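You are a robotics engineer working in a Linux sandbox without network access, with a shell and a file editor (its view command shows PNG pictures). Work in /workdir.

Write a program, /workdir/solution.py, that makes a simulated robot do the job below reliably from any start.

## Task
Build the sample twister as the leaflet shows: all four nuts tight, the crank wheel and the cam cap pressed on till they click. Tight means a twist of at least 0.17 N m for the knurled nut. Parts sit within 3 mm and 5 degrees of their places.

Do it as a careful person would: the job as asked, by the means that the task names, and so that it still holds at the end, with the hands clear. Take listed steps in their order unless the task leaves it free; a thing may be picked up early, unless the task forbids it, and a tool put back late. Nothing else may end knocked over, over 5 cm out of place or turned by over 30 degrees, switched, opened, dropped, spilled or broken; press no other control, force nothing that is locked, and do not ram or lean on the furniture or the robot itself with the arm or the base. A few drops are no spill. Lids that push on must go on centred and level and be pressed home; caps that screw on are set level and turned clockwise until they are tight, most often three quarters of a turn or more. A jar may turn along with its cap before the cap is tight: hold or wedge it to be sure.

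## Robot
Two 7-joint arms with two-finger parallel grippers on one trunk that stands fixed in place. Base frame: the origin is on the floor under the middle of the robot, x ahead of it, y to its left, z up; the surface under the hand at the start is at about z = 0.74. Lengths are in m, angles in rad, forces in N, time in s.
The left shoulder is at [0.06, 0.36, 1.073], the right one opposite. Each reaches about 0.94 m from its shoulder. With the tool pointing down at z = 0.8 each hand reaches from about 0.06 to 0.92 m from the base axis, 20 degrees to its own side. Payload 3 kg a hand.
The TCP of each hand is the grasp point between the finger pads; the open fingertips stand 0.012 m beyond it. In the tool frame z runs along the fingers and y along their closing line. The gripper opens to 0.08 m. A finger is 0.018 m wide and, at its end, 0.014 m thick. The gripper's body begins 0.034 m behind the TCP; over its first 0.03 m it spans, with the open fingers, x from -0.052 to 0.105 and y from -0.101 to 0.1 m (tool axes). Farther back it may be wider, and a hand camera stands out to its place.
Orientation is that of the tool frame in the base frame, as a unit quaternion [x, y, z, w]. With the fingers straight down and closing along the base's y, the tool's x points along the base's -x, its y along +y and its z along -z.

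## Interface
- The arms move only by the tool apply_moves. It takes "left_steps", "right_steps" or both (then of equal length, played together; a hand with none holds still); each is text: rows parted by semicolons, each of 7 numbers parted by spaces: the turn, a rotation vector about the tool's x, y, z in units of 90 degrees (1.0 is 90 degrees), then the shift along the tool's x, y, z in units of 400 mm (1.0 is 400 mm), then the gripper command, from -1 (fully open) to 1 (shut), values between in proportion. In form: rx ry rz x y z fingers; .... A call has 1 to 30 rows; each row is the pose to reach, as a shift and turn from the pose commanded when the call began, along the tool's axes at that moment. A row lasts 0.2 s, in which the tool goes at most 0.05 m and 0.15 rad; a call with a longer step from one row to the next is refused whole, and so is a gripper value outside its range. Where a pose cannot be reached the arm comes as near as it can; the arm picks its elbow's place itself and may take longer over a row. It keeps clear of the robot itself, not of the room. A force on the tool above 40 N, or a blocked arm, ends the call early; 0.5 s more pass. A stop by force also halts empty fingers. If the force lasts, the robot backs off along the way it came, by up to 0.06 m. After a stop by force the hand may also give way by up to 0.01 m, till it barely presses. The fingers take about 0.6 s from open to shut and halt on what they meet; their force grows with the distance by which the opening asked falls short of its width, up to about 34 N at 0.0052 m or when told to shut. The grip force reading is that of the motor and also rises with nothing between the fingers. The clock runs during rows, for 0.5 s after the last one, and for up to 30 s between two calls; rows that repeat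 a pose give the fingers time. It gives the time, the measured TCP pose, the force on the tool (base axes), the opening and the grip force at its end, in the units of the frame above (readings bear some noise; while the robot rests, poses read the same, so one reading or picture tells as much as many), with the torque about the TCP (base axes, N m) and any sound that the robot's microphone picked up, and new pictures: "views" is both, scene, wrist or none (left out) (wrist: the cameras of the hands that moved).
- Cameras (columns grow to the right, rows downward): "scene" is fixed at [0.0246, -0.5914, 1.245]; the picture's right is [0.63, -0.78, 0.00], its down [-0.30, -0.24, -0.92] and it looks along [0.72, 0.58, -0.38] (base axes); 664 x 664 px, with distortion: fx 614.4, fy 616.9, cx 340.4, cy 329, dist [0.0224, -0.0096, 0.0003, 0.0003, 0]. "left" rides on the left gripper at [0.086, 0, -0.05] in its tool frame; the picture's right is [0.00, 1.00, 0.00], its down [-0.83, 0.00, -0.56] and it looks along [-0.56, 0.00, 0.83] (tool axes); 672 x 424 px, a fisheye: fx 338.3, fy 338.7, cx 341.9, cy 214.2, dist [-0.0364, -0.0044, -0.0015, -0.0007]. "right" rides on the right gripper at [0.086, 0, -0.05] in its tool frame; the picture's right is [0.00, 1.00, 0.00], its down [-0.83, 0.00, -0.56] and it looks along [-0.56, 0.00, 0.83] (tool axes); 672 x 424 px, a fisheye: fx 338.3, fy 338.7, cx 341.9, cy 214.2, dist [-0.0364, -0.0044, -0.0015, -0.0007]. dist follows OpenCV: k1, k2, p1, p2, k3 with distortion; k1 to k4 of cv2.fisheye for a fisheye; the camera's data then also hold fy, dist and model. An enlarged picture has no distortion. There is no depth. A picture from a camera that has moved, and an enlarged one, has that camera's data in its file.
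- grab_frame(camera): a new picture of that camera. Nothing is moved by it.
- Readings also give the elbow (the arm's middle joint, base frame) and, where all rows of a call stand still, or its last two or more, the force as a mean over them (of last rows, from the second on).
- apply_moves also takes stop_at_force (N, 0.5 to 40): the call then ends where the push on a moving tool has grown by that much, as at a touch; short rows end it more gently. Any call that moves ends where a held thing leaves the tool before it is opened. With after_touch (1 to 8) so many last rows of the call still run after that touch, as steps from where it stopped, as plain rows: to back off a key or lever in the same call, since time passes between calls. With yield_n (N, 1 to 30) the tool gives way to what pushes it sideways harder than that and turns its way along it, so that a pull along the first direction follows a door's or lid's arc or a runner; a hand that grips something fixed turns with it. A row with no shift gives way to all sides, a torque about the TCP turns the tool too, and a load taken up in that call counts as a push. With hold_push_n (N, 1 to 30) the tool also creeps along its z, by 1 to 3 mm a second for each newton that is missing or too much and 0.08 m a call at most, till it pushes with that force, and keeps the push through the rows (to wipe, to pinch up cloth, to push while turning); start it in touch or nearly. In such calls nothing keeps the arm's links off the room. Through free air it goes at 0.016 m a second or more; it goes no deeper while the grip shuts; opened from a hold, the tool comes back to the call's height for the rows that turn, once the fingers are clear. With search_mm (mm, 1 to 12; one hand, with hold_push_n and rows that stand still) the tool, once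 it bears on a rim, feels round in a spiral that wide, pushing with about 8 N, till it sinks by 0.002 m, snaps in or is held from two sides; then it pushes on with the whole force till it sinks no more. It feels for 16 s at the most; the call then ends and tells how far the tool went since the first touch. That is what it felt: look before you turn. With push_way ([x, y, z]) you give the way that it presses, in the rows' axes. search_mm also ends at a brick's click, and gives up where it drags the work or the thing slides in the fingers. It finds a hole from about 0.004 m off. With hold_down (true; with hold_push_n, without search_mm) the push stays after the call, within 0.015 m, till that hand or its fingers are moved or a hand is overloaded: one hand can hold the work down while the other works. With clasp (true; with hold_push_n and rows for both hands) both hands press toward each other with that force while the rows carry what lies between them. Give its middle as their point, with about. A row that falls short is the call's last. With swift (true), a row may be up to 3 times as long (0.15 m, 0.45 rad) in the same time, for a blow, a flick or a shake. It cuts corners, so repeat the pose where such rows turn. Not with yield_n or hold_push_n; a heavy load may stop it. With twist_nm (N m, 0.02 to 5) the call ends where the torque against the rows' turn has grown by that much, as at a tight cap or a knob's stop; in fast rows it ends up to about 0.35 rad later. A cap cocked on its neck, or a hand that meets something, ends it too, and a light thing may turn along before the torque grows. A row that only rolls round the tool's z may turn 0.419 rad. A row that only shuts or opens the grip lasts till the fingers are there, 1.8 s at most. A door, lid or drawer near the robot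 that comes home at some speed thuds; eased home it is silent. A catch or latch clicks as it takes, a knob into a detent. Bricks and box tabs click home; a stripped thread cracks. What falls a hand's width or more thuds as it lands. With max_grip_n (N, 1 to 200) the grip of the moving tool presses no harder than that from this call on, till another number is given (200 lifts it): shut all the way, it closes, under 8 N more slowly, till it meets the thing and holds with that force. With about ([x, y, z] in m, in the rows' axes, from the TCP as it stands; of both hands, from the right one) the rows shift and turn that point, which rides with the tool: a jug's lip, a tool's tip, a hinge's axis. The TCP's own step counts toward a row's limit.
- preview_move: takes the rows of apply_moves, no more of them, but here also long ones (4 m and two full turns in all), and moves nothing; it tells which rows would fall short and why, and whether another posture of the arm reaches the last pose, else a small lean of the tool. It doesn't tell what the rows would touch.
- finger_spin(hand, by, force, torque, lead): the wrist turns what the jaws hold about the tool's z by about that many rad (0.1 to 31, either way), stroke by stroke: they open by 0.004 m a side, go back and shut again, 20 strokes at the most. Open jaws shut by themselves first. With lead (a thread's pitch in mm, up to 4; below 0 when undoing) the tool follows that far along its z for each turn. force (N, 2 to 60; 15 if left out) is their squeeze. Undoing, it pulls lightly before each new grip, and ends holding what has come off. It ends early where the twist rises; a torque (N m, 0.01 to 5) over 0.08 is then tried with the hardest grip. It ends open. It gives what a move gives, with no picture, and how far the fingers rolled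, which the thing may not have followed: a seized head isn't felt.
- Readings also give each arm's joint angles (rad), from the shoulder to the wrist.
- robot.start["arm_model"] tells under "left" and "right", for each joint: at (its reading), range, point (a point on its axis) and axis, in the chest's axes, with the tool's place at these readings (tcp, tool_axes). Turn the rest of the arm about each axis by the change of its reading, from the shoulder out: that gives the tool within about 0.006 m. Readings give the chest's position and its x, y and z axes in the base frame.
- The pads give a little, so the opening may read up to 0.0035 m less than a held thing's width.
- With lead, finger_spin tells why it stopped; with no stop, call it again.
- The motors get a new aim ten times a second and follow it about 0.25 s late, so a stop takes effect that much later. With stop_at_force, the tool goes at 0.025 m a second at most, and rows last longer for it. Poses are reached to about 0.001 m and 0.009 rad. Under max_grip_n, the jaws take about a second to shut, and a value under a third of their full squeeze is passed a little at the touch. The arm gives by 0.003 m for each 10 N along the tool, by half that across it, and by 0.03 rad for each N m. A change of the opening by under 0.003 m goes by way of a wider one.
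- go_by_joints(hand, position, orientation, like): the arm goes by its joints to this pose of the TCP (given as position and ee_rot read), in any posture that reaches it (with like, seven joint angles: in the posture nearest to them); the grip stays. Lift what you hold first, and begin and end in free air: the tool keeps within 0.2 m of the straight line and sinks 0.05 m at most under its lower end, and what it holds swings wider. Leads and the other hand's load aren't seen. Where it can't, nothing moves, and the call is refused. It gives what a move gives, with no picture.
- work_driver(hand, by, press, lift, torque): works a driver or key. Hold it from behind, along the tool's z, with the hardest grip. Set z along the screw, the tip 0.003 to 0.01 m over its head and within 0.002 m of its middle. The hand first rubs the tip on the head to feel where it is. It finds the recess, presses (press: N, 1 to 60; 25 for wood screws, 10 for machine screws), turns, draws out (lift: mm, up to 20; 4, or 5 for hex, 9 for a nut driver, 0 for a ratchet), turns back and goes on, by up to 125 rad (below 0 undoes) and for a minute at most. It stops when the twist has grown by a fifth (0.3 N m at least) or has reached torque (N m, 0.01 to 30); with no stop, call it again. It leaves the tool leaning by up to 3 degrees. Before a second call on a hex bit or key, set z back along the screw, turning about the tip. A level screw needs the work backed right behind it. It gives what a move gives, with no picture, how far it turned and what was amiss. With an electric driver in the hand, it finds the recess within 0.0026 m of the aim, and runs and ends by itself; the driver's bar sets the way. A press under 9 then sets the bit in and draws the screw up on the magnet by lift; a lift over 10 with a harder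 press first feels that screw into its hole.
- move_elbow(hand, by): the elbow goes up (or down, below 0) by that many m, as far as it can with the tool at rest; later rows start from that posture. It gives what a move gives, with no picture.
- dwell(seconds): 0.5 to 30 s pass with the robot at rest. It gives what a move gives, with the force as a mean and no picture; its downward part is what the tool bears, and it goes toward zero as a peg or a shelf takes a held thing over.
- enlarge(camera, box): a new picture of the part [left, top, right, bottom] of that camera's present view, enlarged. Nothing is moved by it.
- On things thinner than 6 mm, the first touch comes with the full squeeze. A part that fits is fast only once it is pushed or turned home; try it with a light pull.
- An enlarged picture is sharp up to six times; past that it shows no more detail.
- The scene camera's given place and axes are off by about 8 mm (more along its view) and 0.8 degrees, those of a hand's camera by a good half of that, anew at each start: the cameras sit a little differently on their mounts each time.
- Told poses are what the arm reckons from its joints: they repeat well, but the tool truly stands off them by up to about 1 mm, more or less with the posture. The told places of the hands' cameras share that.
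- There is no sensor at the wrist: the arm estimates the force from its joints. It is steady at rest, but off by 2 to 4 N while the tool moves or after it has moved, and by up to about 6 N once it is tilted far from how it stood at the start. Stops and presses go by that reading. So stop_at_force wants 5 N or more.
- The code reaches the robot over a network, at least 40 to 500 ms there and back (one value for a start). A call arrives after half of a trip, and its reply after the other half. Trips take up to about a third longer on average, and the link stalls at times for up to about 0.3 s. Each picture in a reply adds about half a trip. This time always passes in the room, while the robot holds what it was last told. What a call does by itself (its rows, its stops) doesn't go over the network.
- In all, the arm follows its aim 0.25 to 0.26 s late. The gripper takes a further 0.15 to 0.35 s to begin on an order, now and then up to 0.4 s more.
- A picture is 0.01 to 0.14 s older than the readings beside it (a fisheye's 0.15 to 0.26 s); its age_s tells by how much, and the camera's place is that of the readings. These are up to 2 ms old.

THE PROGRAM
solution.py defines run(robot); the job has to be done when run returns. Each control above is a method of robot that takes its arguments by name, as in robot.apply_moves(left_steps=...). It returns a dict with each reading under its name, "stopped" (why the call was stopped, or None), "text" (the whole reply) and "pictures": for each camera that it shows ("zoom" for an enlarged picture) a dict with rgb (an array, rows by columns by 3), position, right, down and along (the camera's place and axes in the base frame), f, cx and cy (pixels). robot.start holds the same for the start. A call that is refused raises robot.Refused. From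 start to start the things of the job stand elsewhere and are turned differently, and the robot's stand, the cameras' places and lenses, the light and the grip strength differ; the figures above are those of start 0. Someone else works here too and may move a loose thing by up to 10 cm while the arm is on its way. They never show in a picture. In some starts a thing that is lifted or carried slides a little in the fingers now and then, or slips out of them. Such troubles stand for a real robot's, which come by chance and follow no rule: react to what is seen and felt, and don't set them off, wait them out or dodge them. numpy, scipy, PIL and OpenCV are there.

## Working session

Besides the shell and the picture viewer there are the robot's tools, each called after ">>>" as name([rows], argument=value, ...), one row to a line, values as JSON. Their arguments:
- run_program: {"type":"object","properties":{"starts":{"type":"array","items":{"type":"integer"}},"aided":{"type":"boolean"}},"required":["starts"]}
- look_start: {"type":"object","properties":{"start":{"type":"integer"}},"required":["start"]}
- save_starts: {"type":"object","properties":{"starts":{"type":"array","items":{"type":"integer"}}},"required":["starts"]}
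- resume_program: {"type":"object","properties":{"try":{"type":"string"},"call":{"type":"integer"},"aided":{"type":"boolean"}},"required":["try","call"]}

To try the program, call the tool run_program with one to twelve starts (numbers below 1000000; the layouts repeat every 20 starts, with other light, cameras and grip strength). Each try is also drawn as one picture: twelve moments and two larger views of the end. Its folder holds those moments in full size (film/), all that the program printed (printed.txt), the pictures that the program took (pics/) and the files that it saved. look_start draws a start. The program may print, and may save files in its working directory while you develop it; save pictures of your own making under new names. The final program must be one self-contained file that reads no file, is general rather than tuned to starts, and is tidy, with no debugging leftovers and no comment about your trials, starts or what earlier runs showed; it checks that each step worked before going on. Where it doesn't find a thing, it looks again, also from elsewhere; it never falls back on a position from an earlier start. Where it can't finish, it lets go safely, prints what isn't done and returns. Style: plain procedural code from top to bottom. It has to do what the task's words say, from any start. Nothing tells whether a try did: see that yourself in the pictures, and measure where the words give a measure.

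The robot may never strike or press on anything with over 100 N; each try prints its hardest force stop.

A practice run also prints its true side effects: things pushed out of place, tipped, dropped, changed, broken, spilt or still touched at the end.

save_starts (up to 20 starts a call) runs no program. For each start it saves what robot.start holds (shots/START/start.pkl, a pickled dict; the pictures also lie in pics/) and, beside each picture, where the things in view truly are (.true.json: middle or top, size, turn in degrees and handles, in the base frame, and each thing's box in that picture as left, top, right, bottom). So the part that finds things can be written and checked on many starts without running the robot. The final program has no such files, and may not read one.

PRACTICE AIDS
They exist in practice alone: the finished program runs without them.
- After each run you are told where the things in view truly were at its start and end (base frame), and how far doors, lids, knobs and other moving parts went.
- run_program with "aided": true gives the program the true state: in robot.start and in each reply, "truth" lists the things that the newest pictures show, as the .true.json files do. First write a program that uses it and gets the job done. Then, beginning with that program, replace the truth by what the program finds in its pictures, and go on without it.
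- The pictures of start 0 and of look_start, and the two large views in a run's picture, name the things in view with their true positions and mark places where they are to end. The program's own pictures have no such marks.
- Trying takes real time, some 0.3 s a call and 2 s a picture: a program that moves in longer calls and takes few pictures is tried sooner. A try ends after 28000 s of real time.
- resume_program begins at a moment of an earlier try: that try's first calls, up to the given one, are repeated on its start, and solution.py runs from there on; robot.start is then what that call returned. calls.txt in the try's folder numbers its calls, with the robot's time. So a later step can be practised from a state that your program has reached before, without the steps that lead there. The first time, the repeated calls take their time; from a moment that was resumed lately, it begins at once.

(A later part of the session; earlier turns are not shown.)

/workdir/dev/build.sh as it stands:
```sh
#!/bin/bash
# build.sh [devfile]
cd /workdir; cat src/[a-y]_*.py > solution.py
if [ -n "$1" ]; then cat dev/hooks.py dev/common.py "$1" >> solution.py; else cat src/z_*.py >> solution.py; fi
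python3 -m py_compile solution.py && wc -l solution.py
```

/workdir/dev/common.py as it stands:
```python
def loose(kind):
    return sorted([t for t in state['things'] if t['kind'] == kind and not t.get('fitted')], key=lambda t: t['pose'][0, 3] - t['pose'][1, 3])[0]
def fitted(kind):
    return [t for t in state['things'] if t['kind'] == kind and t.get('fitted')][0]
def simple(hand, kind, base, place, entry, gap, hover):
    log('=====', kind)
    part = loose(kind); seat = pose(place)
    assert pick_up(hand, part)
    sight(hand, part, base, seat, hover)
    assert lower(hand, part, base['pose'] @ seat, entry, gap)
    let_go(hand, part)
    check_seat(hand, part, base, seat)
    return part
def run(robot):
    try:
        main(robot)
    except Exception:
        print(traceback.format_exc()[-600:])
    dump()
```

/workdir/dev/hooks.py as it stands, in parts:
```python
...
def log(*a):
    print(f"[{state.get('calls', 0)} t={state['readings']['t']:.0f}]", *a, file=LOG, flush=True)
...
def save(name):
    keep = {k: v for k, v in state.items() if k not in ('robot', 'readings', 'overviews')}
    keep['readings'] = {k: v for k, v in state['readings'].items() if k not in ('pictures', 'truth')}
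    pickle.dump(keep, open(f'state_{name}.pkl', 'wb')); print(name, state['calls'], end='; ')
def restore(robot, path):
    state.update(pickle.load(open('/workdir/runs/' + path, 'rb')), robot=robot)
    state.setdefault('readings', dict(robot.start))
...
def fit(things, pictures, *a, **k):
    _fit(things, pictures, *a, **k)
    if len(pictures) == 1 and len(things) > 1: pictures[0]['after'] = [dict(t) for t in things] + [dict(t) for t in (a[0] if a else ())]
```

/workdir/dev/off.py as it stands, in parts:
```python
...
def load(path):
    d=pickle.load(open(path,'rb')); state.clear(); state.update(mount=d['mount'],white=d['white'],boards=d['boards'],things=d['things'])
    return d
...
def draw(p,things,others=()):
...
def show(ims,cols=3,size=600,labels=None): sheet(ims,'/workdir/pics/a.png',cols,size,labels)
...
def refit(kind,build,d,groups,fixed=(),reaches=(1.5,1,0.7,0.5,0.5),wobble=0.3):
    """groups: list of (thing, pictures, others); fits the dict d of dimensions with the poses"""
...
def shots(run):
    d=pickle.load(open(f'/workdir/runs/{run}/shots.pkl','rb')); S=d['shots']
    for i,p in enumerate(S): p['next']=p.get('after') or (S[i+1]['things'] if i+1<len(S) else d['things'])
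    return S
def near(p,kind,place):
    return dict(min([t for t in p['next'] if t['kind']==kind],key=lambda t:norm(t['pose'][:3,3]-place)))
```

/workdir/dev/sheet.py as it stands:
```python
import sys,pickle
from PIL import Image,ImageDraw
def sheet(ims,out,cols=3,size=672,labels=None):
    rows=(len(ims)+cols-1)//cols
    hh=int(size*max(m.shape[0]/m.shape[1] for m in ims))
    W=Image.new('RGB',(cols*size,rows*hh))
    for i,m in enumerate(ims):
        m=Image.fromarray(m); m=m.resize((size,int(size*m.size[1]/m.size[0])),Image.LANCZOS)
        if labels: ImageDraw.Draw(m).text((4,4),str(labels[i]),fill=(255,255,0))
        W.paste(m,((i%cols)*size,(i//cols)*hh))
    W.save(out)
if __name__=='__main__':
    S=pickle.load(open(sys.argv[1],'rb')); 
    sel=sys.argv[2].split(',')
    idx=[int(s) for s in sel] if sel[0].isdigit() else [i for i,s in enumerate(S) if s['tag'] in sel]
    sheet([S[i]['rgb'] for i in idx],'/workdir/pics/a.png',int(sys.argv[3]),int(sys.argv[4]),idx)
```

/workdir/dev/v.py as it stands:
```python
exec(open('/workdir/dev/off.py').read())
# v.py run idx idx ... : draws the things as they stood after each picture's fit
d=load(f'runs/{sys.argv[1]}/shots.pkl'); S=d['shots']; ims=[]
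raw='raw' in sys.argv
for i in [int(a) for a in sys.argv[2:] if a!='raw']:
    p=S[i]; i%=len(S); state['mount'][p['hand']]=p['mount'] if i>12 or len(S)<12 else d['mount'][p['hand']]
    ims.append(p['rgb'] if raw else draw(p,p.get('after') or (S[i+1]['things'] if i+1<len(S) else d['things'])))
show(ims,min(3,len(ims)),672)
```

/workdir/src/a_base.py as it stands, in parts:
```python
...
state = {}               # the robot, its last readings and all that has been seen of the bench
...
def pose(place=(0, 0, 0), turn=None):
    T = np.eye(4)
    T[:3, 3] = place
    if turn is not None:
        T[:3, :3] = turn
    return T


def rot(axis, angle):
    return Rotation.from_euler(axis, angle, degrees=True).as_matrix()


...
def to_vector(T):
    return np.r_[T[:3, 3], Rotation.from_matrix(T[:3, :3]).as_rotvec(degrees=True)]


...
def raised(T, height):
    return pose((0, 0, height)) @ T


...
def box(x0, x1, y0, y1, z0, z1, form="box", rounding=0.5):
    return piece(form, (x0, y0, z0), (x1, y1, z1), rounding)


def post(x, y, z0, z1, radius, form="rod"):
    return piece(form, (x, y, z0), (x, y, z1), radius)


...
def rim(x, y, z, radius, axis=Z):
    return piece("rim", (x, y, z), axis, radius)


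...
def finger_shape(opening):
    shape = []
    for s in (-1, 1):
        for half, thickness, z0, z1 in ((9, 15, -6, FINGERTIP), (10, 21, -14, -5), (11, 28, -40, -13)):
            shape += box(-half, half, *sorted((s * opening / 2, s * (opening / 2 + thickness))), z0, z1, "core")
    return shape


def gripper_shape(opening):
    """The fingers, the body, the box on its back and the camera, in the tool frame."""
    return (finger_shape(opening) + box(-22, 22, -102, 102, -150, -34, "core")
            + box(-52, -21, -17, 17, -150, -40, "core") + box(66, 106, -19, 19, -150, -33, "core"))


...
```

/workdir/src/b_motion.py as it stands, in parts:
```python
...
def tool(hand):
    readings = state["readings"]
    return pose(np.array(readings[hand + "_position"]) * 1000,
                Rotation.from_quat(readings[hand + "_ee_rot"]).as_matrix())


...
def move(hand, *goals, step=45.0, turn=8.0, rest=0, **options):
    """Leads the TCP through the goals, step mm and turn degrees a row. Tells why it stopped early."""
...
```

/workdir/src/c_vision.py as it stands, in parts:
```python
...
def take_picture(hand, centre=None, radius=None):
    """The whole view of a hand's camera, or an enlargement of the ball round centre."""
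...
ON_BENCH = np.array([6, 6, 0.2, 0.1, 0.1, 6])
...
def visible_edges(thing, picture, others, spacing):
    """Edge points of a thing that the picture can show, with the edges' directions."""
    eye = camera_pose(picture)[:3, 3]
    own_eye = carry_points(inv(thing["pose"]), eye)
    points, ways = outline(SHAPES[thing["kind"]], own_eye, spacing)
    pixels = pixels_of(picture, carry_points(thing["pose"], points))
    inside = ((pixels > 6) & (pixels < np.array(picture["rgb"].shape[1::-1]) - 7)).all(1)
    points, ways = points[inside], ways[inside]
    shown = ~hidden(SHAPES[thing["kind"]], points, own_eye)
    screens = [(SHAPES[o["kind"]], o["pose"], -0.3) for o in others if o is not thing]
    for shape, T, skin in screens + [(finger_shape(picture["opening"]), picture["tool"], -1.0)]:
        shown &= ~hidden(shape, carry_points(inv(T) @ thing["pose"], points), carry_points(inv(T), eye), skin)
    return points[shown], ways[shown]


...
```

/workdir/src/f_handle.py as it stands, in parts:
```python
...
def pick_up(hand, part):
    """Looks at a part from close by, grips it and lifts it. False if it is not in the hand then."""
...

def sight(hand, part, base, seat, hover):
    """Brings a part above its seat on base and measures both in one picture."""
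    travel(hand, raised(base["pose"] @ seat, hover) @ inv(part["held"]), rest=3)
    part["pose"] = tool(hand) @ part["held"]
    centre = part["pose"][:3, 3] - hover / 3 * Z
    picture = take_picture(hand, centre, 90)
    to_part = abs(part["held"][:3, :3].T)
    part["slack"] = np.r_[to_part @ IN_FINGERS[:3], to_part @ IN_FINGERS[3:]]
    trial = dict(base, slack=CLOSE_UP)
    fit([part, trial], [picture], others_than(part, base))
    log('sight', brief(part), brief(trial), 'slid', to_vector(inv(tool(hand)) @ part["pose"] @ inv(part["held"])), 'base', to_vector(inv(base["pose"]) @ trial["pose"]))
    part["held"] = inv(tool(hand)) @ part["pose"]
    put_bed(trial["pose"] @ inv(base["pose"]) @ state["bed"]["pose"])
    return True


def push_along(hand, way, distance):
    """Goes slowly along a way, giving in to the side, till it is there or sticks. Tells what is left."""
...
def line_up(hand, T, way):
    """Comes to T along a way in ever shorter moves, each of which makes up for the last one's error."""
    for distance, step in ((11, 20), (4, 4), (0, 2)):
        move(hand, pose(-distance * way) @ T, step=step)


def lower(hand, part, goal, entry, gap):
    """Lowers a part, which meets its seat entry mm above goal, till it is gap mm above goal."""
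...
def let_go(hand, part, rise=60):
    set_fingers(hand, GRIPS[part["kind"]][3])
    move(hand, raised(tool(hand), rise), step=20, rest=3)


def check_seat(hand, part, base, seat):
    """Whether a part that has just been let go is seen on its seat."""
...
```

```bash
cd /workdir && python3 - <<'E'
s=open('src/a_base.py').read()
s=s.replace('''def gripper_shape(opening):
    """The fingers, the body, the box on its back and the camera, in the tool frame."""
    return (finger_shape(opening) + box(-22, 22, -102, 102, -150, -34, "core")
            + box(-52, -21, -17, 17, -150, -40, "core") + box(66, 106, -19, 19, -150, -33, "core"))
''','''def hand_shape(opening):
    return finger_shape(opening) + box(-22, 22, -102, 102, -150, -34, "core")


def gripper_shape(opening):
    """The hand, the box on its back and the camera, in the tool frame."""
    return hand_shape(opening) + box(-52, -21, -17, 17, -150, -40, "core") + box(66, 106, -19, 19, -150, -33, "core")
''')
open('src/a_base.py','w').write(s)
s=open('src/c_vision.py').read()
s=s.replace('[(finger_shape(picture["opening"]), picture["tool"], -1.0)]','[(hand_shape(picture["opening"]), picture["tool"], -1.0)]')
open('src/c_vision.py','w').write(s)
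s=open('src/f_handle.py').read()
s=s.replace('''raised(base["pose"] @ seat, hover) @ inv(part["held"]), rest=3)''','''base["pose"] @ pose(hover) @ seat @ inv(part["held"]), rest=3)''')
s=s.replace('''centre = part["pose"][:3, 3] - hover / 3 * Z''','''centre = (2 * part["pose"] + base["pose"] @ seat)[:3, 3] / 3''')
open('src/f_handle.py','w').write(s)
s=open('dev/common.py').read()
s=s.replace("sight(hand, part, base, seat, hover)","sight(hand, part, base, seat, hover * Z if np.isscalar(hover) else hover)")
open('dev/common.py','w').write(s)
E
cat > dev/exp.py <<'E'
def tr(*names):
    T = {t['name']: t for c in ('scene','left','right') for t in state['robot'].grab_frame(camera=c)['truth']}
    return [(n, t['centre'], t['yaw'], t['tilt']) for k, t in T.items() for n in names if n in k]
def main(robot):
    restore(robot, '015_start0/state_wheel_up.pkl'); bed = state['bed']; hand = 'right'
    part = [t for t in state['things'] if t['kind'] == 'wheel'][0]
    seat = pose((154.8, 0, 60))
    move(hand, raised(tool(hand), 35))
    sight(hand, part, bed, seat, (-35, 0, 80))
    T = bed['pose'] @ seat @ inv(part['held']); way = -bed['pose'][:3, 0]
    move(hand, pose(-32 * way + 80 * Z) @ T, pose(-32 * way) @ T)
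    line_up(hand, pose(-18 * way) @ T, way)
    log('off aim', to_vector(inv(pose(-18 * way) @ T) @ tool(hand)))
    left = push_along(hand, way, 18)
    log('left', left)
    take_picture(hand, part['pose'][:3, 3], 90)
    save('wheel_on')
    for f in (12, 15):
        move(hand, pose(way * 8) @ tool(hand), step=1, stop_at_force=f)
        log(to_vector(inv(T) @ tool(hand)), tr('bed', 'wheel', 'shaft'))
    print(state['readings']['text'][-600:].split('truth')[0][:600])
E
dev/build.sh dev/exp.py
```

```text
1198 solution.py
```

>>> resume_program(try="015_start0", call=238, aided=true)

```text
start 0: the program ran to its end; ended at 1477 s after 17 calls; force stops 0; side effects: tw crank is still touched; picture: runs/016_start0/film.png
truly, at the start (base frame, m): twister bed middle [0.826, 0.053, 0.788], turned -104.0 degrees; bearing block middle [0.721, -0.187, 0.771], turned -90.0 degrees; bearing cover middle [0.828, -0.187, 0.76], turned -90.0 degrees; bearing block middle [0.721, -0.242, 0.771], turned -90.0 degrees; bearing cover middle [0.828, -0.242, 0.76], turned -90.0 degrees; twister shaft middle [0.631, -0.262, 0.764], turned 0.0 degrees; tailstock slide middle [0.656, 0.31, 0.781], turned -90.0 degrees; tailstock spring middle [0.647, 0.435, 0.759], turned 180.0 degrees; brass jaw middle [0.746, 0.31, 0.757], turned -90.0 degrees; cam lever middle [0.781, 0.425, 0.756], turned -90.0 degrees; knurled nut middle [0.846, -0.307, 0.757], turned -90.0 degrees; knurled nut middle [0.794, -0.307, 0.757], turned -90.0 degrees; knurled nut middle [0.846, -0.367, 0.757], turned -90.0 degrees; knurled nut middle [0.731, -0.307, 0.757], turned -90.0 degrees; red crank wheel middle [0.749, -0.385, 0.778], turned 180.0 degrees; black cam cap middle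 [0.821, 0.31, 0.757], turned -90.0 degrees
truly, at the end (base frame, m): twister bed middle [0.65, 0.052, 0.788], turned -91.0 degrees; bearing block middle [0.648, -0.008, 0.778], turned -91.0 degrees; bearing cover middle [0.648, -0.008, 0.811], turned -91.0 degrees; bearing block middle [0.647, -0.073, 0.778], turned -91.0 degrees; bearing cover middle [0.647, -0.073, 0.811], turned -91.0 degrees; twister shaft middle [0.648, -0.032, 0.799], turned 179.0 degrees; tailstock slide middle [0.656, 0.31, 0.781], turned -90.0 degrees; tailstock spring middle [0.647, 0.435, 0.759], turned 180.0 degrees; brass jaw middle [0.746, 0.31, 0.757], turned -90.0 degrees; cam lever middle [0.781, 0.425, 0.756], turned -90.0 degrees; knurled nut middle [0.677, -0.074, 0.83], turned -118.0 degrees; knurled nut middle [0.618, -0.007, 0.83], turned -120.0 degrees; knurled nut middle [0.617, -0.072, 0.83], turned -141.0 degrees; knurled nut middle [0.678, -0.009, 0.83], turned -89.0 degrees; red crank wheel middle [0.645, -0.124, 0.799], turned 178.0 degrees; black cam cap middle [0.821, 0.31, 0.757], turned -90.0 degrees
wheel_on 247; 
right_ee_rot: [-0.697, 0.717, -0.002, 0.0]
right_force: [-1.8, -1.8, 1.6]
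right_ft_torque: [0.07, -0.19, -0.05]
right_grip_width: 0.0569
right_grip_force: 33.5
right_joint angles: [0.211, 0.665, 0.201, 1.861, -0.218, 0.635, -0.997]
right_elbow: [0.3091, -0.2901, 1.272]
right joints allow a turn about the tool's z of: [3.665, -2.967]
chest position: [-0.0, 0.0001, 1.0729]
chest axes: [[1.0, 0.0, 0.0], [0.0, 1.0, 0.0], [0.0, 0.0, 1.0]]
stopped in row 8 (right hand): the force on the tool changed by as much as was asked; the commanded pose now lies on the row's line, as far along as the tool got
```

```bash
cd /workdir; cut -c1-330 runs/016_start0/log.txt
```

```text
[239 t=1459]      r [ 644.3 -143.8  891. ] yaw=88.5 F=[0.3, -1.0, 1.5] M=[0.14, 0.07, 0.24] w=56.9 gf=33.9   
[240 t=1461]      r [647.7 -73.6 883.4] yaw=88.4 F=[-0.8, -0.5, 1.5] M=[0.02, 0.03, -0.01] w=56.9 gf=33.5   
[241 t=1461] picture 0 right
[241 t=1461] sight wheel(647.8,-68.1,879.4,-91.7|0.69) bed(650.5,51.2,740.2,-91.7|0.79) slid [ 0.1  -0.2   0.17  0.01 -0.16  0.01] base [ 0.49  0.53  0.24 -0.   -0.03 -0.22]
[242 t=1463]      r [ 645.2 -141.8  805.3] yaw=88.5 F=[-0.3, 0.7, 2.5] M=[-0.03, -0.07, 0.08] w=56.9 gf=34.1   
[243 t=1464]      r [ 644.2 -138.1  803.3] yaw=88.5 F=[-0.6, 0.1, 2.9] M=[0.02, -0.22, 0.08] w=56.9 gf=34.2   
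[244 t=1465]      r [ 646.2 -131.2  803.2] yaw=87.9 F=[-0.2, -0.3, 2.4] M=[0.02, 0.08, 0.09] w=56.9 gf=34.0   
[245 t=1466]      r [ 644.7 -127.1  803.9] yaw=88.4 F=[0.8, -1.0, 1.2] M=[0.17, 0.11, -0.03] w=56.9 gf=34.5   
[245 t=1466] off aim [ 0.03  0.51 -0.06  0.25  0.15  0.  ]
[246 t=1469]      r [ 645.3 -110.   804. ] yaw=88.3 F=[-0.7, -4.3, 2.7] M=[0.16, -0.09, 0.04] w=56.9 gf=34.1 {'stop_at_force': 8}  
[246 t=1469] left 0.889493012787284
[247 t=1469] picture 1 right
[248 t=1472]      r [ 645.7 -108.8  804.4] yaw=88.4 F=[-1.1, -2.2, 1.3] M=[0.09, -0.08, 0.0] w=56.9 gf=33.7 {'stop_at_force': 12} {'heard': 'snap'} row 8 (right hand): changed by as much as was asked; the commanded pos
[248 t=1472] [-0.29  0.07 -0.52  0.09  0.15  0.  ] [('bed', [0.65, 0.052, 0.788], -91.0, 0), ('shaft', [0.648, -0.032, 0.799], 179.0, 90), ('wheel', [0.645, -0.124, 0.799], 178.0, 90)]
[249 t=1475]      r [ 645.7 -108.8  804.4] yaw=88.4 F=[-1.8, -1.8, 1.6] M=[0.07, -0.19, -0.05] w=56.9 gf=33.5 {'stop_at_force': 15}  row 8 (right hand): changed by as much as was asked; the commanded pos
[249 t=1475] [-0.29  0.07 -0.52  0.09  0.15  0.  ] [('bed', [0.65, 0.052, 0.788], -91.0, 0), ('shaft', [0.648, -0.032, 0.799], 179.0, 90), ('wheel', [0.645, -0.124, 0.799], 178.0, 90)]
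```

```bash
cd /workdir && cat > dev/exp.py <<'E'
def main(robot):
    restore(robot, '015_start0/state_wheel_up.pkl'); bed = state['bed']; hand = 'right'
    part = [t for t in state['things'] if t['kind'] == 'wheel'][0]
    seat = pose((154.8, 0, 60))
    move(hand, raised(tool(hand), 35))
    sight(hand, part, bed, seat, (-35, 0, 80))
    T = bed['pose'] @ seat @ inv(part['held']); way = -bed['pose'][:3, 0]
    move(hand, pose(-32 * way + 80 * Z) @ T, pose(-32 * way) @ T)
    line_up(hand, pose(-18 * way) @ T, way)
    left = push_along(hand, way, 18)
    move(hand, pose(way * 8) @ tool(hand), step=1, stop_at_force=12)
    let_go(hand, part); check_seat(hand, part, bed, seat)
    hand = 'left'
    slide = simple(hand, 'slide', bed, (-91.8, -11.2, 16), 11, 0, (20, 0, 45))
    simple(hand, 'spring', bed, (-35.8, 0, 25.8), 51, 4, (0, 0, 62))
    simple(hand, 'jaw', slide, (0, 3.9, 36), 16, 0.5, (0, 0, 40))
    simple(hand, 'lever', slide, (0, -18.6, 39.1), 26, 0.5, (0, 0, 42))
    part = loose('cap'); seat = pose((0, -18.6, 52.5))
    assert pick_up(hand, part)
    sight(hand, part, slide, seat, (0, 0, 30))
    lower(hand, part, slide['pose'] @ seat, 13, 0)
    for f in (12, 16, 20):
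        move(hand, raised(tool(hand), -8), step=1, stop_at_force=f)
        log(to_vector(inv(slide['pose'] @ seat) @ tool(hand) @ part['held']))
    let_go(hand, part); check_seat(hand, part, slide, seat)
E
dev/build.sh dev/exp.py
```

```text
1202 solution.py
```

>>> resume_program(try="015_start0", call=238)

```text
start 0: the program ran to its end; ended at 1621 s after 96 calls; force stops 0; side effects: none; picture: runs/017_start0/film.png
truly, at the start (base frame, m): twister bed middle [0.826, 0.053, 0.788], turned -104.0 degrees; bearing block middle [0.721, -0.187, 0.771], turned -90.0 degrees; bearing cover middle [0.828, -0.187, 0.76], turned -90.0 degrees; bearing block middle [0.721, -0.242, 0.771], turned -90.0 degrees; bearing cover middle [0.828, -0.242, 0.76], turned -90.0 degrees; twister shaft middle [0.631, -0.262, 0.764], turned 0.0 degrees; tailstock slide middle [0.656, 0.31, 0.781], turned -90.0 degrees; tailstock spring middle [0.647, 0.435, 0.759], turned 180.0 degrees; brass jaw middle [0.746, 0.31, 0.757], turned -90.0 degrees; cam lever middle [0.781, 0.425, 0.756], turned -90.0 degrees; knurled nut middle [0.846, -0.307, 0.757], turned -90.0 degrees; knurled nut middle [0.794, -0.307, 0.757], turned -90.0 degrees; knurled nut middle [0.846, -0.367, 0.757], turned -90.0 degrees; knurled nut middle [0.731, -0.307, 0.757], turned -90.0 degrees; red crank wheel middle [0.749, -0.385, 0.778], turned 180.0 degrees; black cam cap middle [0.821, 0.31, 0.757], turned -90.0 degrees
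truly, at the end (base frame, m): twister bed middle [0.65, 0.052, 0.788], turned -91.0 degrees; bearing block middle [0.648, -0.008, 0.778], turned -91.0 degrees; bearing cover middle [0.648, -0.008, 0.811], turned -91.0 degrees; bearing block middle [0.647, -0.073, 0.778], turned -91.0 degrees; bearing cover middle [0.647, -0.073, 0.811], turned -91.0 degrees; twister shaft middle [0.648, -0.032, 0.799], turned 179.0 degrees; tailstock slide middle [0.641, 0.143, 0.788], turned -91.0 degrees; tailstock spring middle [0.651, 0.088, 0.766], turned 179.0 degrees; brass jaw middle [0.645, 0.143, 0.8], turned -91.0 degrees; cam lever middle [0.597, 0.144, 0.802], turned -92.0 degrees; knurled nut middle [0.677, -0.074, 0.83], turned -118.0 degrees; knurled nut middle [0.618, -0.007, 0.83], turned -120.0 degrees; knurled nut middle [0.617, -0.072, 0.83], turned -141.0 degrees; knurled nut middle [0.678, -0.009, 0.83], turned -89.0 degrees; red crank wheel middle [0.646, -0.125, 0.799], turned 179.0 degrees; black cam cap middle [0.623, 0.144, 0.818], turned -61.0 degrees
```

```bash
cd /workdir; cat > dev/lg.sh <<'E'
#!/bin/bash
# lg.sh RUN : the log without plain moves
grep -v "^\[[0-9]* t=[0-9]*\]      [rl] .*gf=[-0-9.]* *\({'stop_at_force': [0-9]*}\)\? *$" /workdir/runs/$1/log.txt | sed -e "s/{'by': 31[^}]*}//; s/{'stop_at_force': \([0-9]*\)}/S\1/; s/(right hand)//; s/(left hand)//; s/changed by as much.*/chg/; s/ M=\[[^]]*\]//; s/  */ /g" | cut -c1-${2:-200}
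E
chmod +x dev/lg.sh; dev/lg.sh 017_start0
```

```text
[241 t=1461] picture 0 right
[241 t=1461] sight wheel(647.7,-68.1,879.5,-91.7|0.64) bed(650.3,50.7,741.0,-91.8|0.81) slid [-0.04 -0.01 0.04 0.01 -0.09 -0.01] base [ 0.99 0.37 1.05 0.03 -0.27 -0.31]
[247 t=1472] r [ 645.6 -108.7 804.4] yaw=88.4 F=[-0.3, -2.9, 0.5] w=56.9 gf=34.2 S12 {'heard': 'snap'} row 8 : chg
[250 t=1475] picture 1 right
[250 t=1475] check wheel(646.0,-103.6,800.3,-91.1|0.73) bed(650.2,51.4,740.1,-91.8|0.71) [ 0.22 0.51 0.26 -0.72 -0.48 0.64]
[250 t=1475] ===== slide
[254 t=1484] picture 2 left
[254 t=1484] close slide(655.3,310.4,749.7,-89.5|0.89)
[260 t=1494] picture 3 left
[260 t=1494] sight slide(640.7,122.8,802.1,-91.9|0.86) bed(649.3,52.9,740.1,-91.4|0.70) slid [-0.16 -0.62 0.55 -0.36 0.07 -0.09] base [-2.15 -1.07 -0.94 0.06 -0.08 0.4 ]
[263 t=1499] off aim [ 0.22 -0.28 0.41 -0.07 -0.15 -0.05]
[264 t=1501] left 0.9902974436826071 off aim [-0.06 0.82 -0.99 -0.23 0.01 -0.21]
[267 t=1504] picture 4 left
[267 t=1504] check slide(640.3,145.2,756.6,-91.3|0.88) bed(650.6,53.0,740.6,-91.0|0.88) [-0.09 -0.65 0.63 -0.6 0.65 -0.25]
[267 t=1504] ===== spring
[270 t=1510] picture 5 left
[270 t=1510] close spring(646.3,433.7,758.7,89.4|0.51)
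[276 t=1521] picture 6 left
[276 t=1521] sight spring(649.4,89.1,827.0,-91.4|0.10) bed(648.9,53.0,741.1,-91.5|0.91) slid [ 0.67 -0.06 0.89 -0. -0.21 -0.03] base [-0.1 -0.42 1.03 -0.01 -0.01 -0.09]
[279 t=1525] off aim [-0.55 0.37 -0.13 0.44 -0.26 0.4 ]
[280 t=1531] left 0.2258576579072269 off aim [ 0.06 0.55 -0.23 0.44 -0.26 0.4 ]
[283 t=1534] picture 7 left
[283 t=1534] check spring(649.8,88.9,766.8,-91.5|0.00) bed(649.0,53.1,741.5,-91.4|0.88) [ 0.07 -0. -0.46 -0.08 -0.06 -0.12]
[283 t=1534] ===== jaw
[286 t=1540] picture 8 left
[286 t=1540] close jaw(746.0,309.9,748.2,90.3|0.94)
[292 t=1551] picture 9 left
[292 t=1551] sight jaw(645.8,145.1,832.3,-92.0|0.24) slide(640.2,144.6,756.9,-91.0|0.65) slid [-1.39 0. 0.49 -0.01 -3.47 0. ] base [ 0.6 0.76 -0.46 -0.06 -0.08 0.74]
[295 t=1555] off aim [-0.2 0.23 0.19 -0.04 0.15 -0.43]
[296 t=1558] left 0.20144892352266197 off aim [-0.07 0.23 -0.21 -0.04 0.15 -0.43]
[299 t=1561] picture 10 left
[299 t=1561] check jaw(645.0,144.7,792.3,-90.5|0.56) slide(640.7,145.0,756.5,-91.1|0.74) [-0.07 0.1 -0.13 -4.07 0.39 0.6 ]
[299 t=1561] ===== lever
[302 t=1567] picture 11 left
[302 t=1567] close lever(805.0,424.5,749.3,-89.8|0.85)
[308 t=1577] picture 12 left
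[308 t=1577] sight lever(623.0,144.3,839.2,-91.3|0.80) slide(639.9,144.5,758.2,-91.0|0.75) slid [ 0.26 -0.24 -0.03 -0. -0.14 0.27] base [ 0.11 -0.32 1.25 0.01 -0.02 0.07]
[311 t=1581] off aim [ 0.11 -0.23 0.44 -0.09 0.06 -0. ]
[312 t=1585] left -0.44491173516314575 off aim [-0.49 -0.32 0.44 -0.09 0.06 -0. ]
[315 t=1588] picture 13 left
[315 t=1588] check lever(621.8,143.9,796.0,-91.2|0.81) slide(639.7,144.2,757.7,-90.3|0.68) [ 0.2 0.29 -0.93 0.52 0.03 -0.92]
[318 t=1594] picture 14 left
[318 t=1594] close cap(820.6,309.7,749.1,0.0|0.87)
[324 t=1603] picture 15 left
[324 t=1603] sight cap(623.4,143.9,842.3,-90.9|0.60) slide(639.7,144.2,758.0,-90.2|0.58) slid [-0.59 -0.16 -0.81 -0.03 -0.28 -0. ] base [ 0.37 -0.15 -0.21 0.02 -0.03 0.77]
[327 t=1607] off aim [-0.08 -0.67 -0.44 -0.27 0.05 0.05]
[328 t=1610] left 0.4360151452157197 off aim [-0.98 0.13 -0.45 -0.27 -0.06 -0.07]
[329 t=1612] l [622.5 144. 825.1] yaw=-0.1 F=[3.1, -0.4, 1.2] w=16.8 gf=34.2 S12 {'heard': 'snap'} row 6 : chg
[329 t=1612] [-0.07 1.31 -0.75 0.06 0.15 0.06]
[330 t=1614] l [622.4 144. 825. ] yaw=-0.1 F=[1.1, -0.2, 2.0] w=16.8 gf=33.4 S16 row 8 : chg
[330 t=1614] [-0.07 1.27 -0.85 0.29 0.15 0.06]
[331 t=1617] [ 0. 1.24 -0.95 0.18 0.27 0.18]
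[334 t=1621] picture 16 left
[334 t=1621] check cap(622.0,143.8,809.9,-90.2|0.72) slide(639.5,143.7,757.4,-90.6|0.70) [-0.31 0.49 -0.2 0.08 -0.16 0.38]
```

```bash
cd /workdir && python3 dev/v.py 017_start0 5 6 7 9 10 16
```

```text
(no output)
```

View /workdir/pics/a.png

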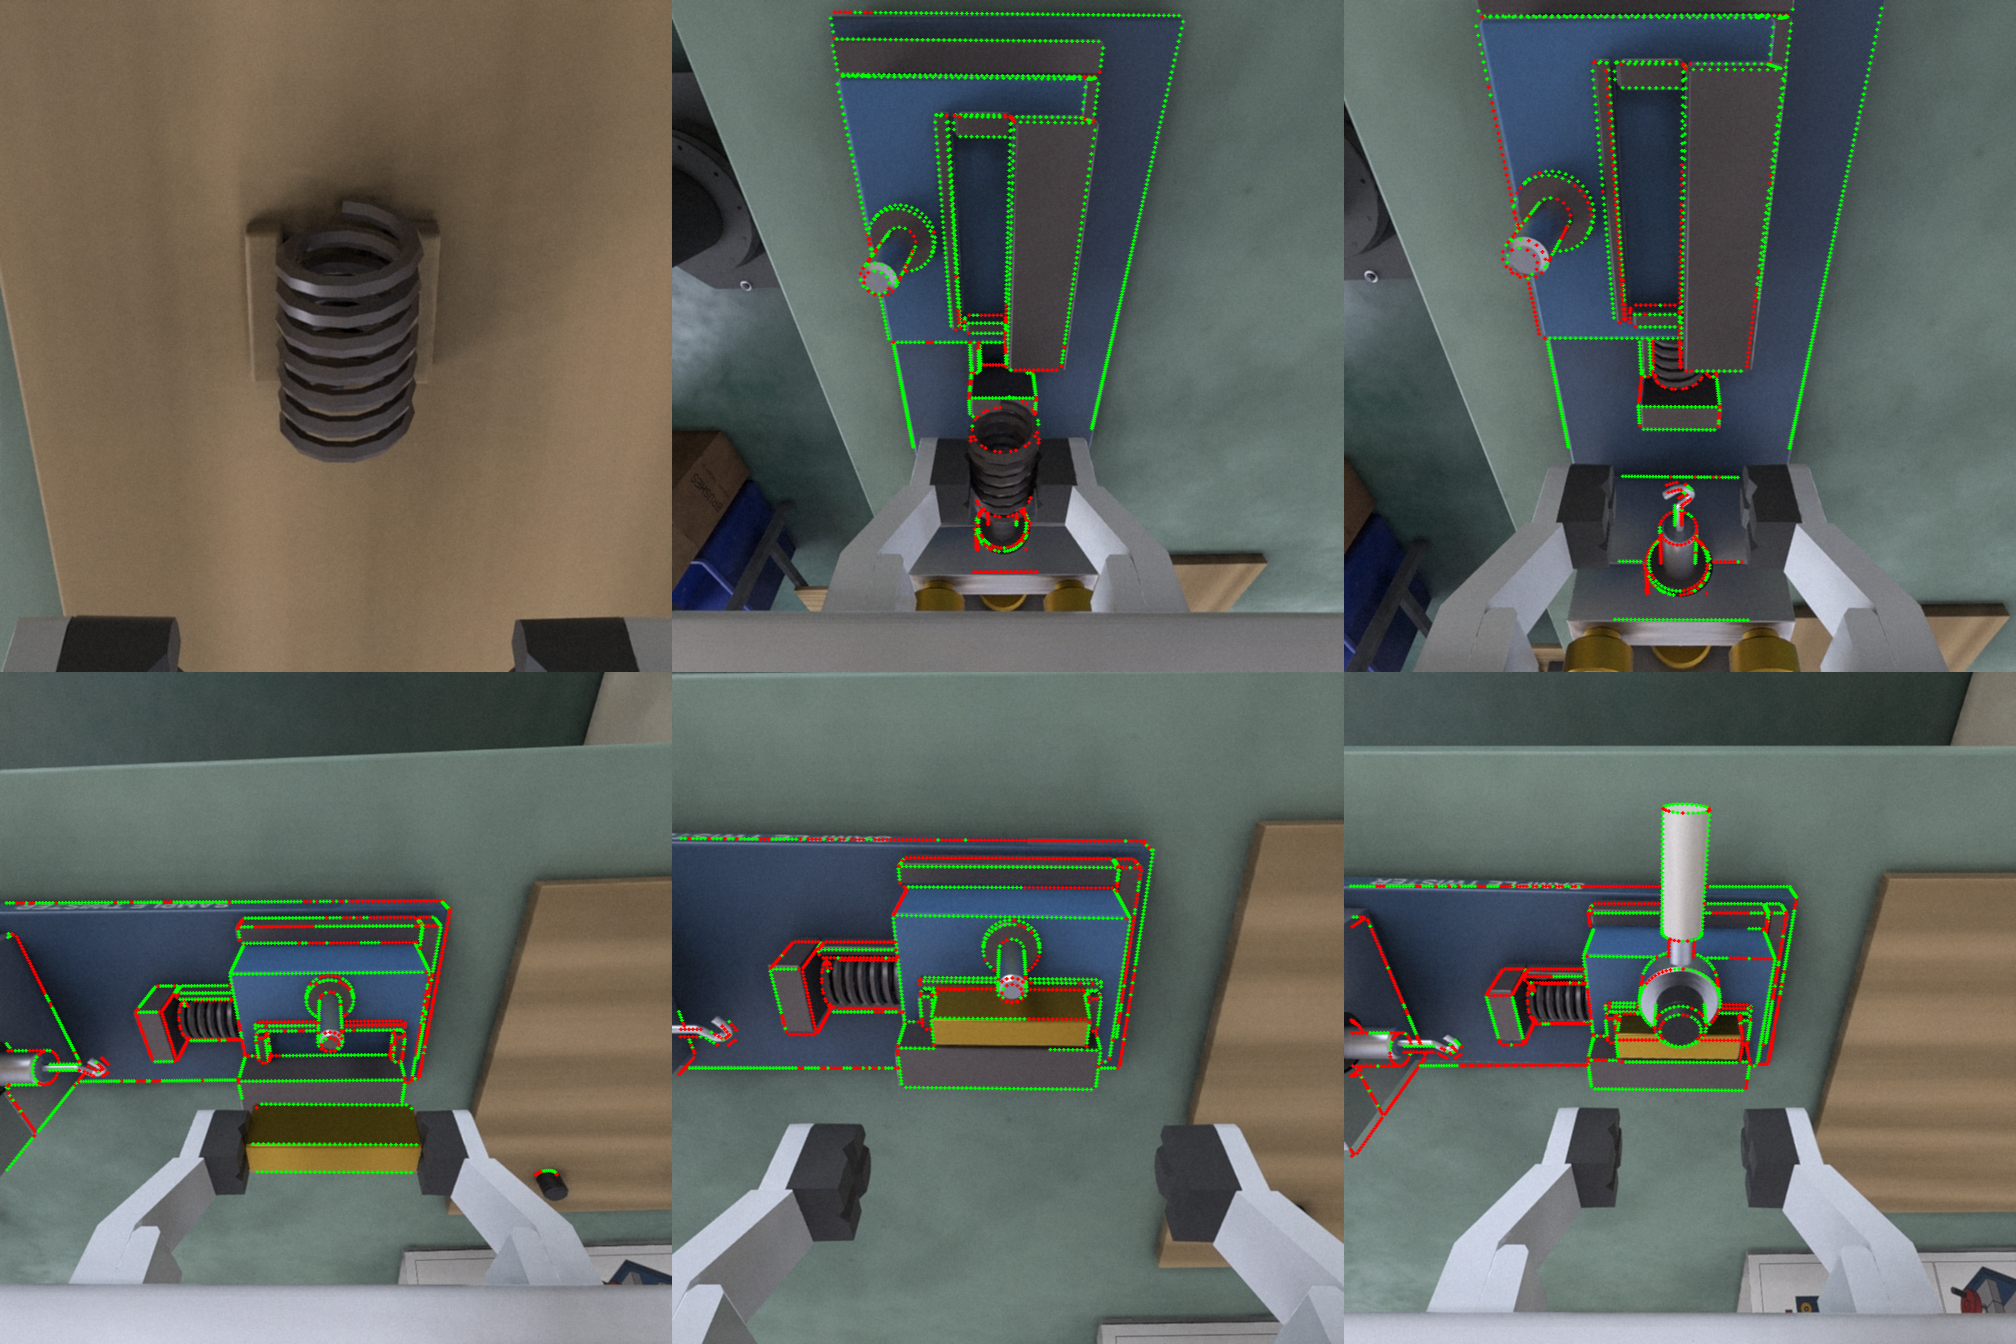

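```bash
cd /workdir && cat > dev/fit4.py <<'E'
exec(open('/workdir/dev/off.py').read())
load('runs/017_start0/shots.pkl')
O,A=shots('010_start0'),shots('017_start0')
def slide(d):
    k=d['top']
    return (box(-d['L'], d['L'], -d['W'], d['W'], 0, k, rounding=d['r']) + box(d['w0'], d['w1'], d['w2'], d['w3'], k-.5, d['wt'],rounding=d['r2'])
    + box(-d['l'], d['l'], d['l0'], d['l1'], k-.5, d['lt'],rounding=d['r3'])
    + box(-d['e1'], -d['e0'], d['ey'], d['w2'], k-.5, d['et'],rounding=d['r3']) + box(d['e0'], d['e1'], d['ey'], d['w2'], k-.5, d['et'],rounding=d['r3'])
    + post(d['px'], d['py'], k-.5, d['bt'], d['br']) + post(d['px'], d['py'], d['bt'], d['pt'], d['pr']) + rim(d['px'], d['py'], d['tt'], d['tr']))
d=dict(L=37.5,W=29,top=36,r=1,w0=-30,w1=37.2,w2=11.5,w3=28.8,wt=51.2,r2=.7,l=30.3,l0=-6.6,l1=-3.7,lt=38.5,r3=.5,e0=26.1,e1=30.3,ey=-2,et=40.7,px=0,py=-18.6,bt=39.1,br=9,pt=64,pr=4,tt=65.4,tr=2.8)
R=[p for p in O[2:12] if p['hand']=='left']; R2=[A[i] for i in (2,5,8,11,14)]
P=[A[i] for i in (4,6,7,9,10,12,13,15,16)]
parts=[dict(x,slack=ON_BENCH) for x in O[12]['things'] if x['kind'] in('slide','jaw','lever','cap')]
print([t['kind'] for t in parts],len(R))
bed=near(A[4],'bed',0); bed['pose']=pose((650,52.5,740),rot('z',-91.3)); bed['slack']=np.array([2,2,.01,.01,.01,1.])
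s2=near(A[4],'slide',0); s2['pose']=bed['pose']@pose((-91.8,-11.2,16)); s2['slack']=np.array([2,2,.05,.01,.01,1.])
s1=[t for t in parts if t['kind']=='slide'][0]
own={'slide':[A[2]],'jaw':[A[2],A[8]],'lever':[A[8],A[11]],'cap':[A[8],A[11],A[14]]}
_me=match_edges; _ve=visible_edges
def isin(p,L): return any(p is q for q in L)
def occ(thing,p,others): return [o for o in p['next'] if o['kind']!=thing['kind']] if isin(p,P) else others
def match_edges(thing,p,others,reach):
    if thing is bed or thing is s2: return _me(thing,p,others,reach) if isin(p,P) else None
    return _me(thing,p,others,reach) if isin(p,R+own.get(thing['kind'],[])) else None
def visible_edges(thing,p,others,sp): return _ve(thing,p,occ(thing,p,others),sp)
for it in range(3):
    print(to_vector(state['mount']['left']))
    fit([bed,s2]+parts,P+R+R2,reaches=(2,1.2,.7,.7),wobble=.3,calibrate=True)
    refit('slide',slide,d,[(s2,P,[]),(s1,R+[A[2]],parts)],fixed=('pr','px','L'),wobble=.3)
print(to_vector(state['mount']['left']),to_vector(bed['pose']),to_vector(inv(bed['pose'])@s2['pose'])); print(np.array([p['shift'] for p in P]).T)
j1=[t for t in parts if t['kind']=='jaw'][0]
e=dict(L=25,W=6.5,H=16,r=.5)
refit('jaw',lambda d:box(-d['L'],d['L'],-d['W'],d['W'],0,d['H'],rounding=d['r']),e,[(j1,R+[A[8]],parts)])
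show([draw(p,[s2,bed]) for p in (P[0],P[3])]+[draw(A[2],[s1]),draw(A[8],[j1])],2,800)
E
python3 dev/fit4.py
```

```text
['slide', 'lever', 'jaw', 'cap'] 5
[ -1.68   2.52 -11.92  -0.22   0.05  -0.24]
slide {'L': 37.5, 'W': 29.01, 'top': 35.94, 'r': 1.33, 'w0': -29.76, 'w1': 36.61, 'w2': 11.88, 'w3': 28.87, 'wt': 51.64, 'r2': 0.14, 'l': 30.18, 'l0': -6.65, 'l1': -3.37, 'lt': 38.54, 'r3': 0.13, 'e0': 25.76, 'e1': 30.4, 'ey': -1.73, 'et': 40.6, 'px': 0.0, 'py': -18.3, 'bt': 39.06, 'br': 8.95, 'pt': 63.93, 'pr': 4.0, 'tt': 65.26, 'tr': 2.72} [0.91, 0.83, 0.88, 0.73, 0.81, 0.75, 0.81, 0.73, 0.72, 0.59, 0.72, 0.69, 0.84, 0.77, 0.88]
[ -1.6    3.04 -10.93  -0.09   0.07   0.1 ]
slide {'L': 37.5, 'W': 29.02, 'top': 35.94, 'r': 1.4, 'w0': -29.88, 'w1': 36.63, 'w2': 11.9, 'w3': 28.94, 'wt': 51.69, 'r2': 0.28, 'l': 30.29, 'l0': -6.6, 'l1': -3.32, 'lt': 38.55, 'r3': 0.16, 'e0': 25.78, 'e1': 30.42, 'ey': -1.7, 'et': 40.58, 'px': 0.0, 'py': -18.24, 'bt': 39.11, 'br': 8.96, 'pt': 63.99, 'pr': 4.0, 'tt': 65.28, 'tr': 2.75} [0.91, 0.83, 0.88, 0.73, 0.82, 0.74, 0.8, 0.75, 0.71, 0.6, 0.71, 0.7, 0.86, 0.72, 0.88]
[ -1.53   3.03 -10.95  -0.08   0.04   0.09]
slide {'L': 37.5, 'W': 29.01, 'top': 35.96, 'r': 1.44, 'w0': -29.99, 'w1': 36.63, 'w2': 11.91, 'w3': 28.96, 'wt': 51.77, 'r2': 0.38, 'l': 30.31, 'l0': -6.57, 'l1': -3.3, 'lt': 38.55, 'r3': 0.14, 'e0': 25.79, 'e1': 30.4, 'ey': -1.66, 'et': 40.56, 'px': 0.0, 'py': -18.2, 'bt': 39.13, 'br': 8.96, 'pt': 64.0, 'pr': 4.0, 'tt': 65.3, 'tr': 2.76} [0.91, 0.84, 0.88, 0.72, 0.81, 0.75, 0.78, 0.74, 0.73, 0.6, 0.7, 0.69, 0.84, 0.72, 0.88]
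[ -1.52   3.02 -10.93  -0.08   0.03   0.08] [649.05  52.19 740.    -0.01  -0.03 -91.45] [-91.49 -10.98  16.05  -0.02   0.02  -0.2 ]
[[ 0.03  0.03  0.02  0.03 -0.08  0.03 -0.04 -0.16  0.14]
 [-0.09 -0.21 -0.23 -0.31 -0.47  0.13  0.2   0.34  0.65]
 [ 0.22  0.05 -0.13 -0.04  0.13  0.03 -0.01 -0.07  0.13]]
jaw {'L': 24.86, 'W': 6.61, 'H': 15.66, 'r': 1.3} [0.79, 0.58, 0.65, 0.64, 0.84, 0.94]
```

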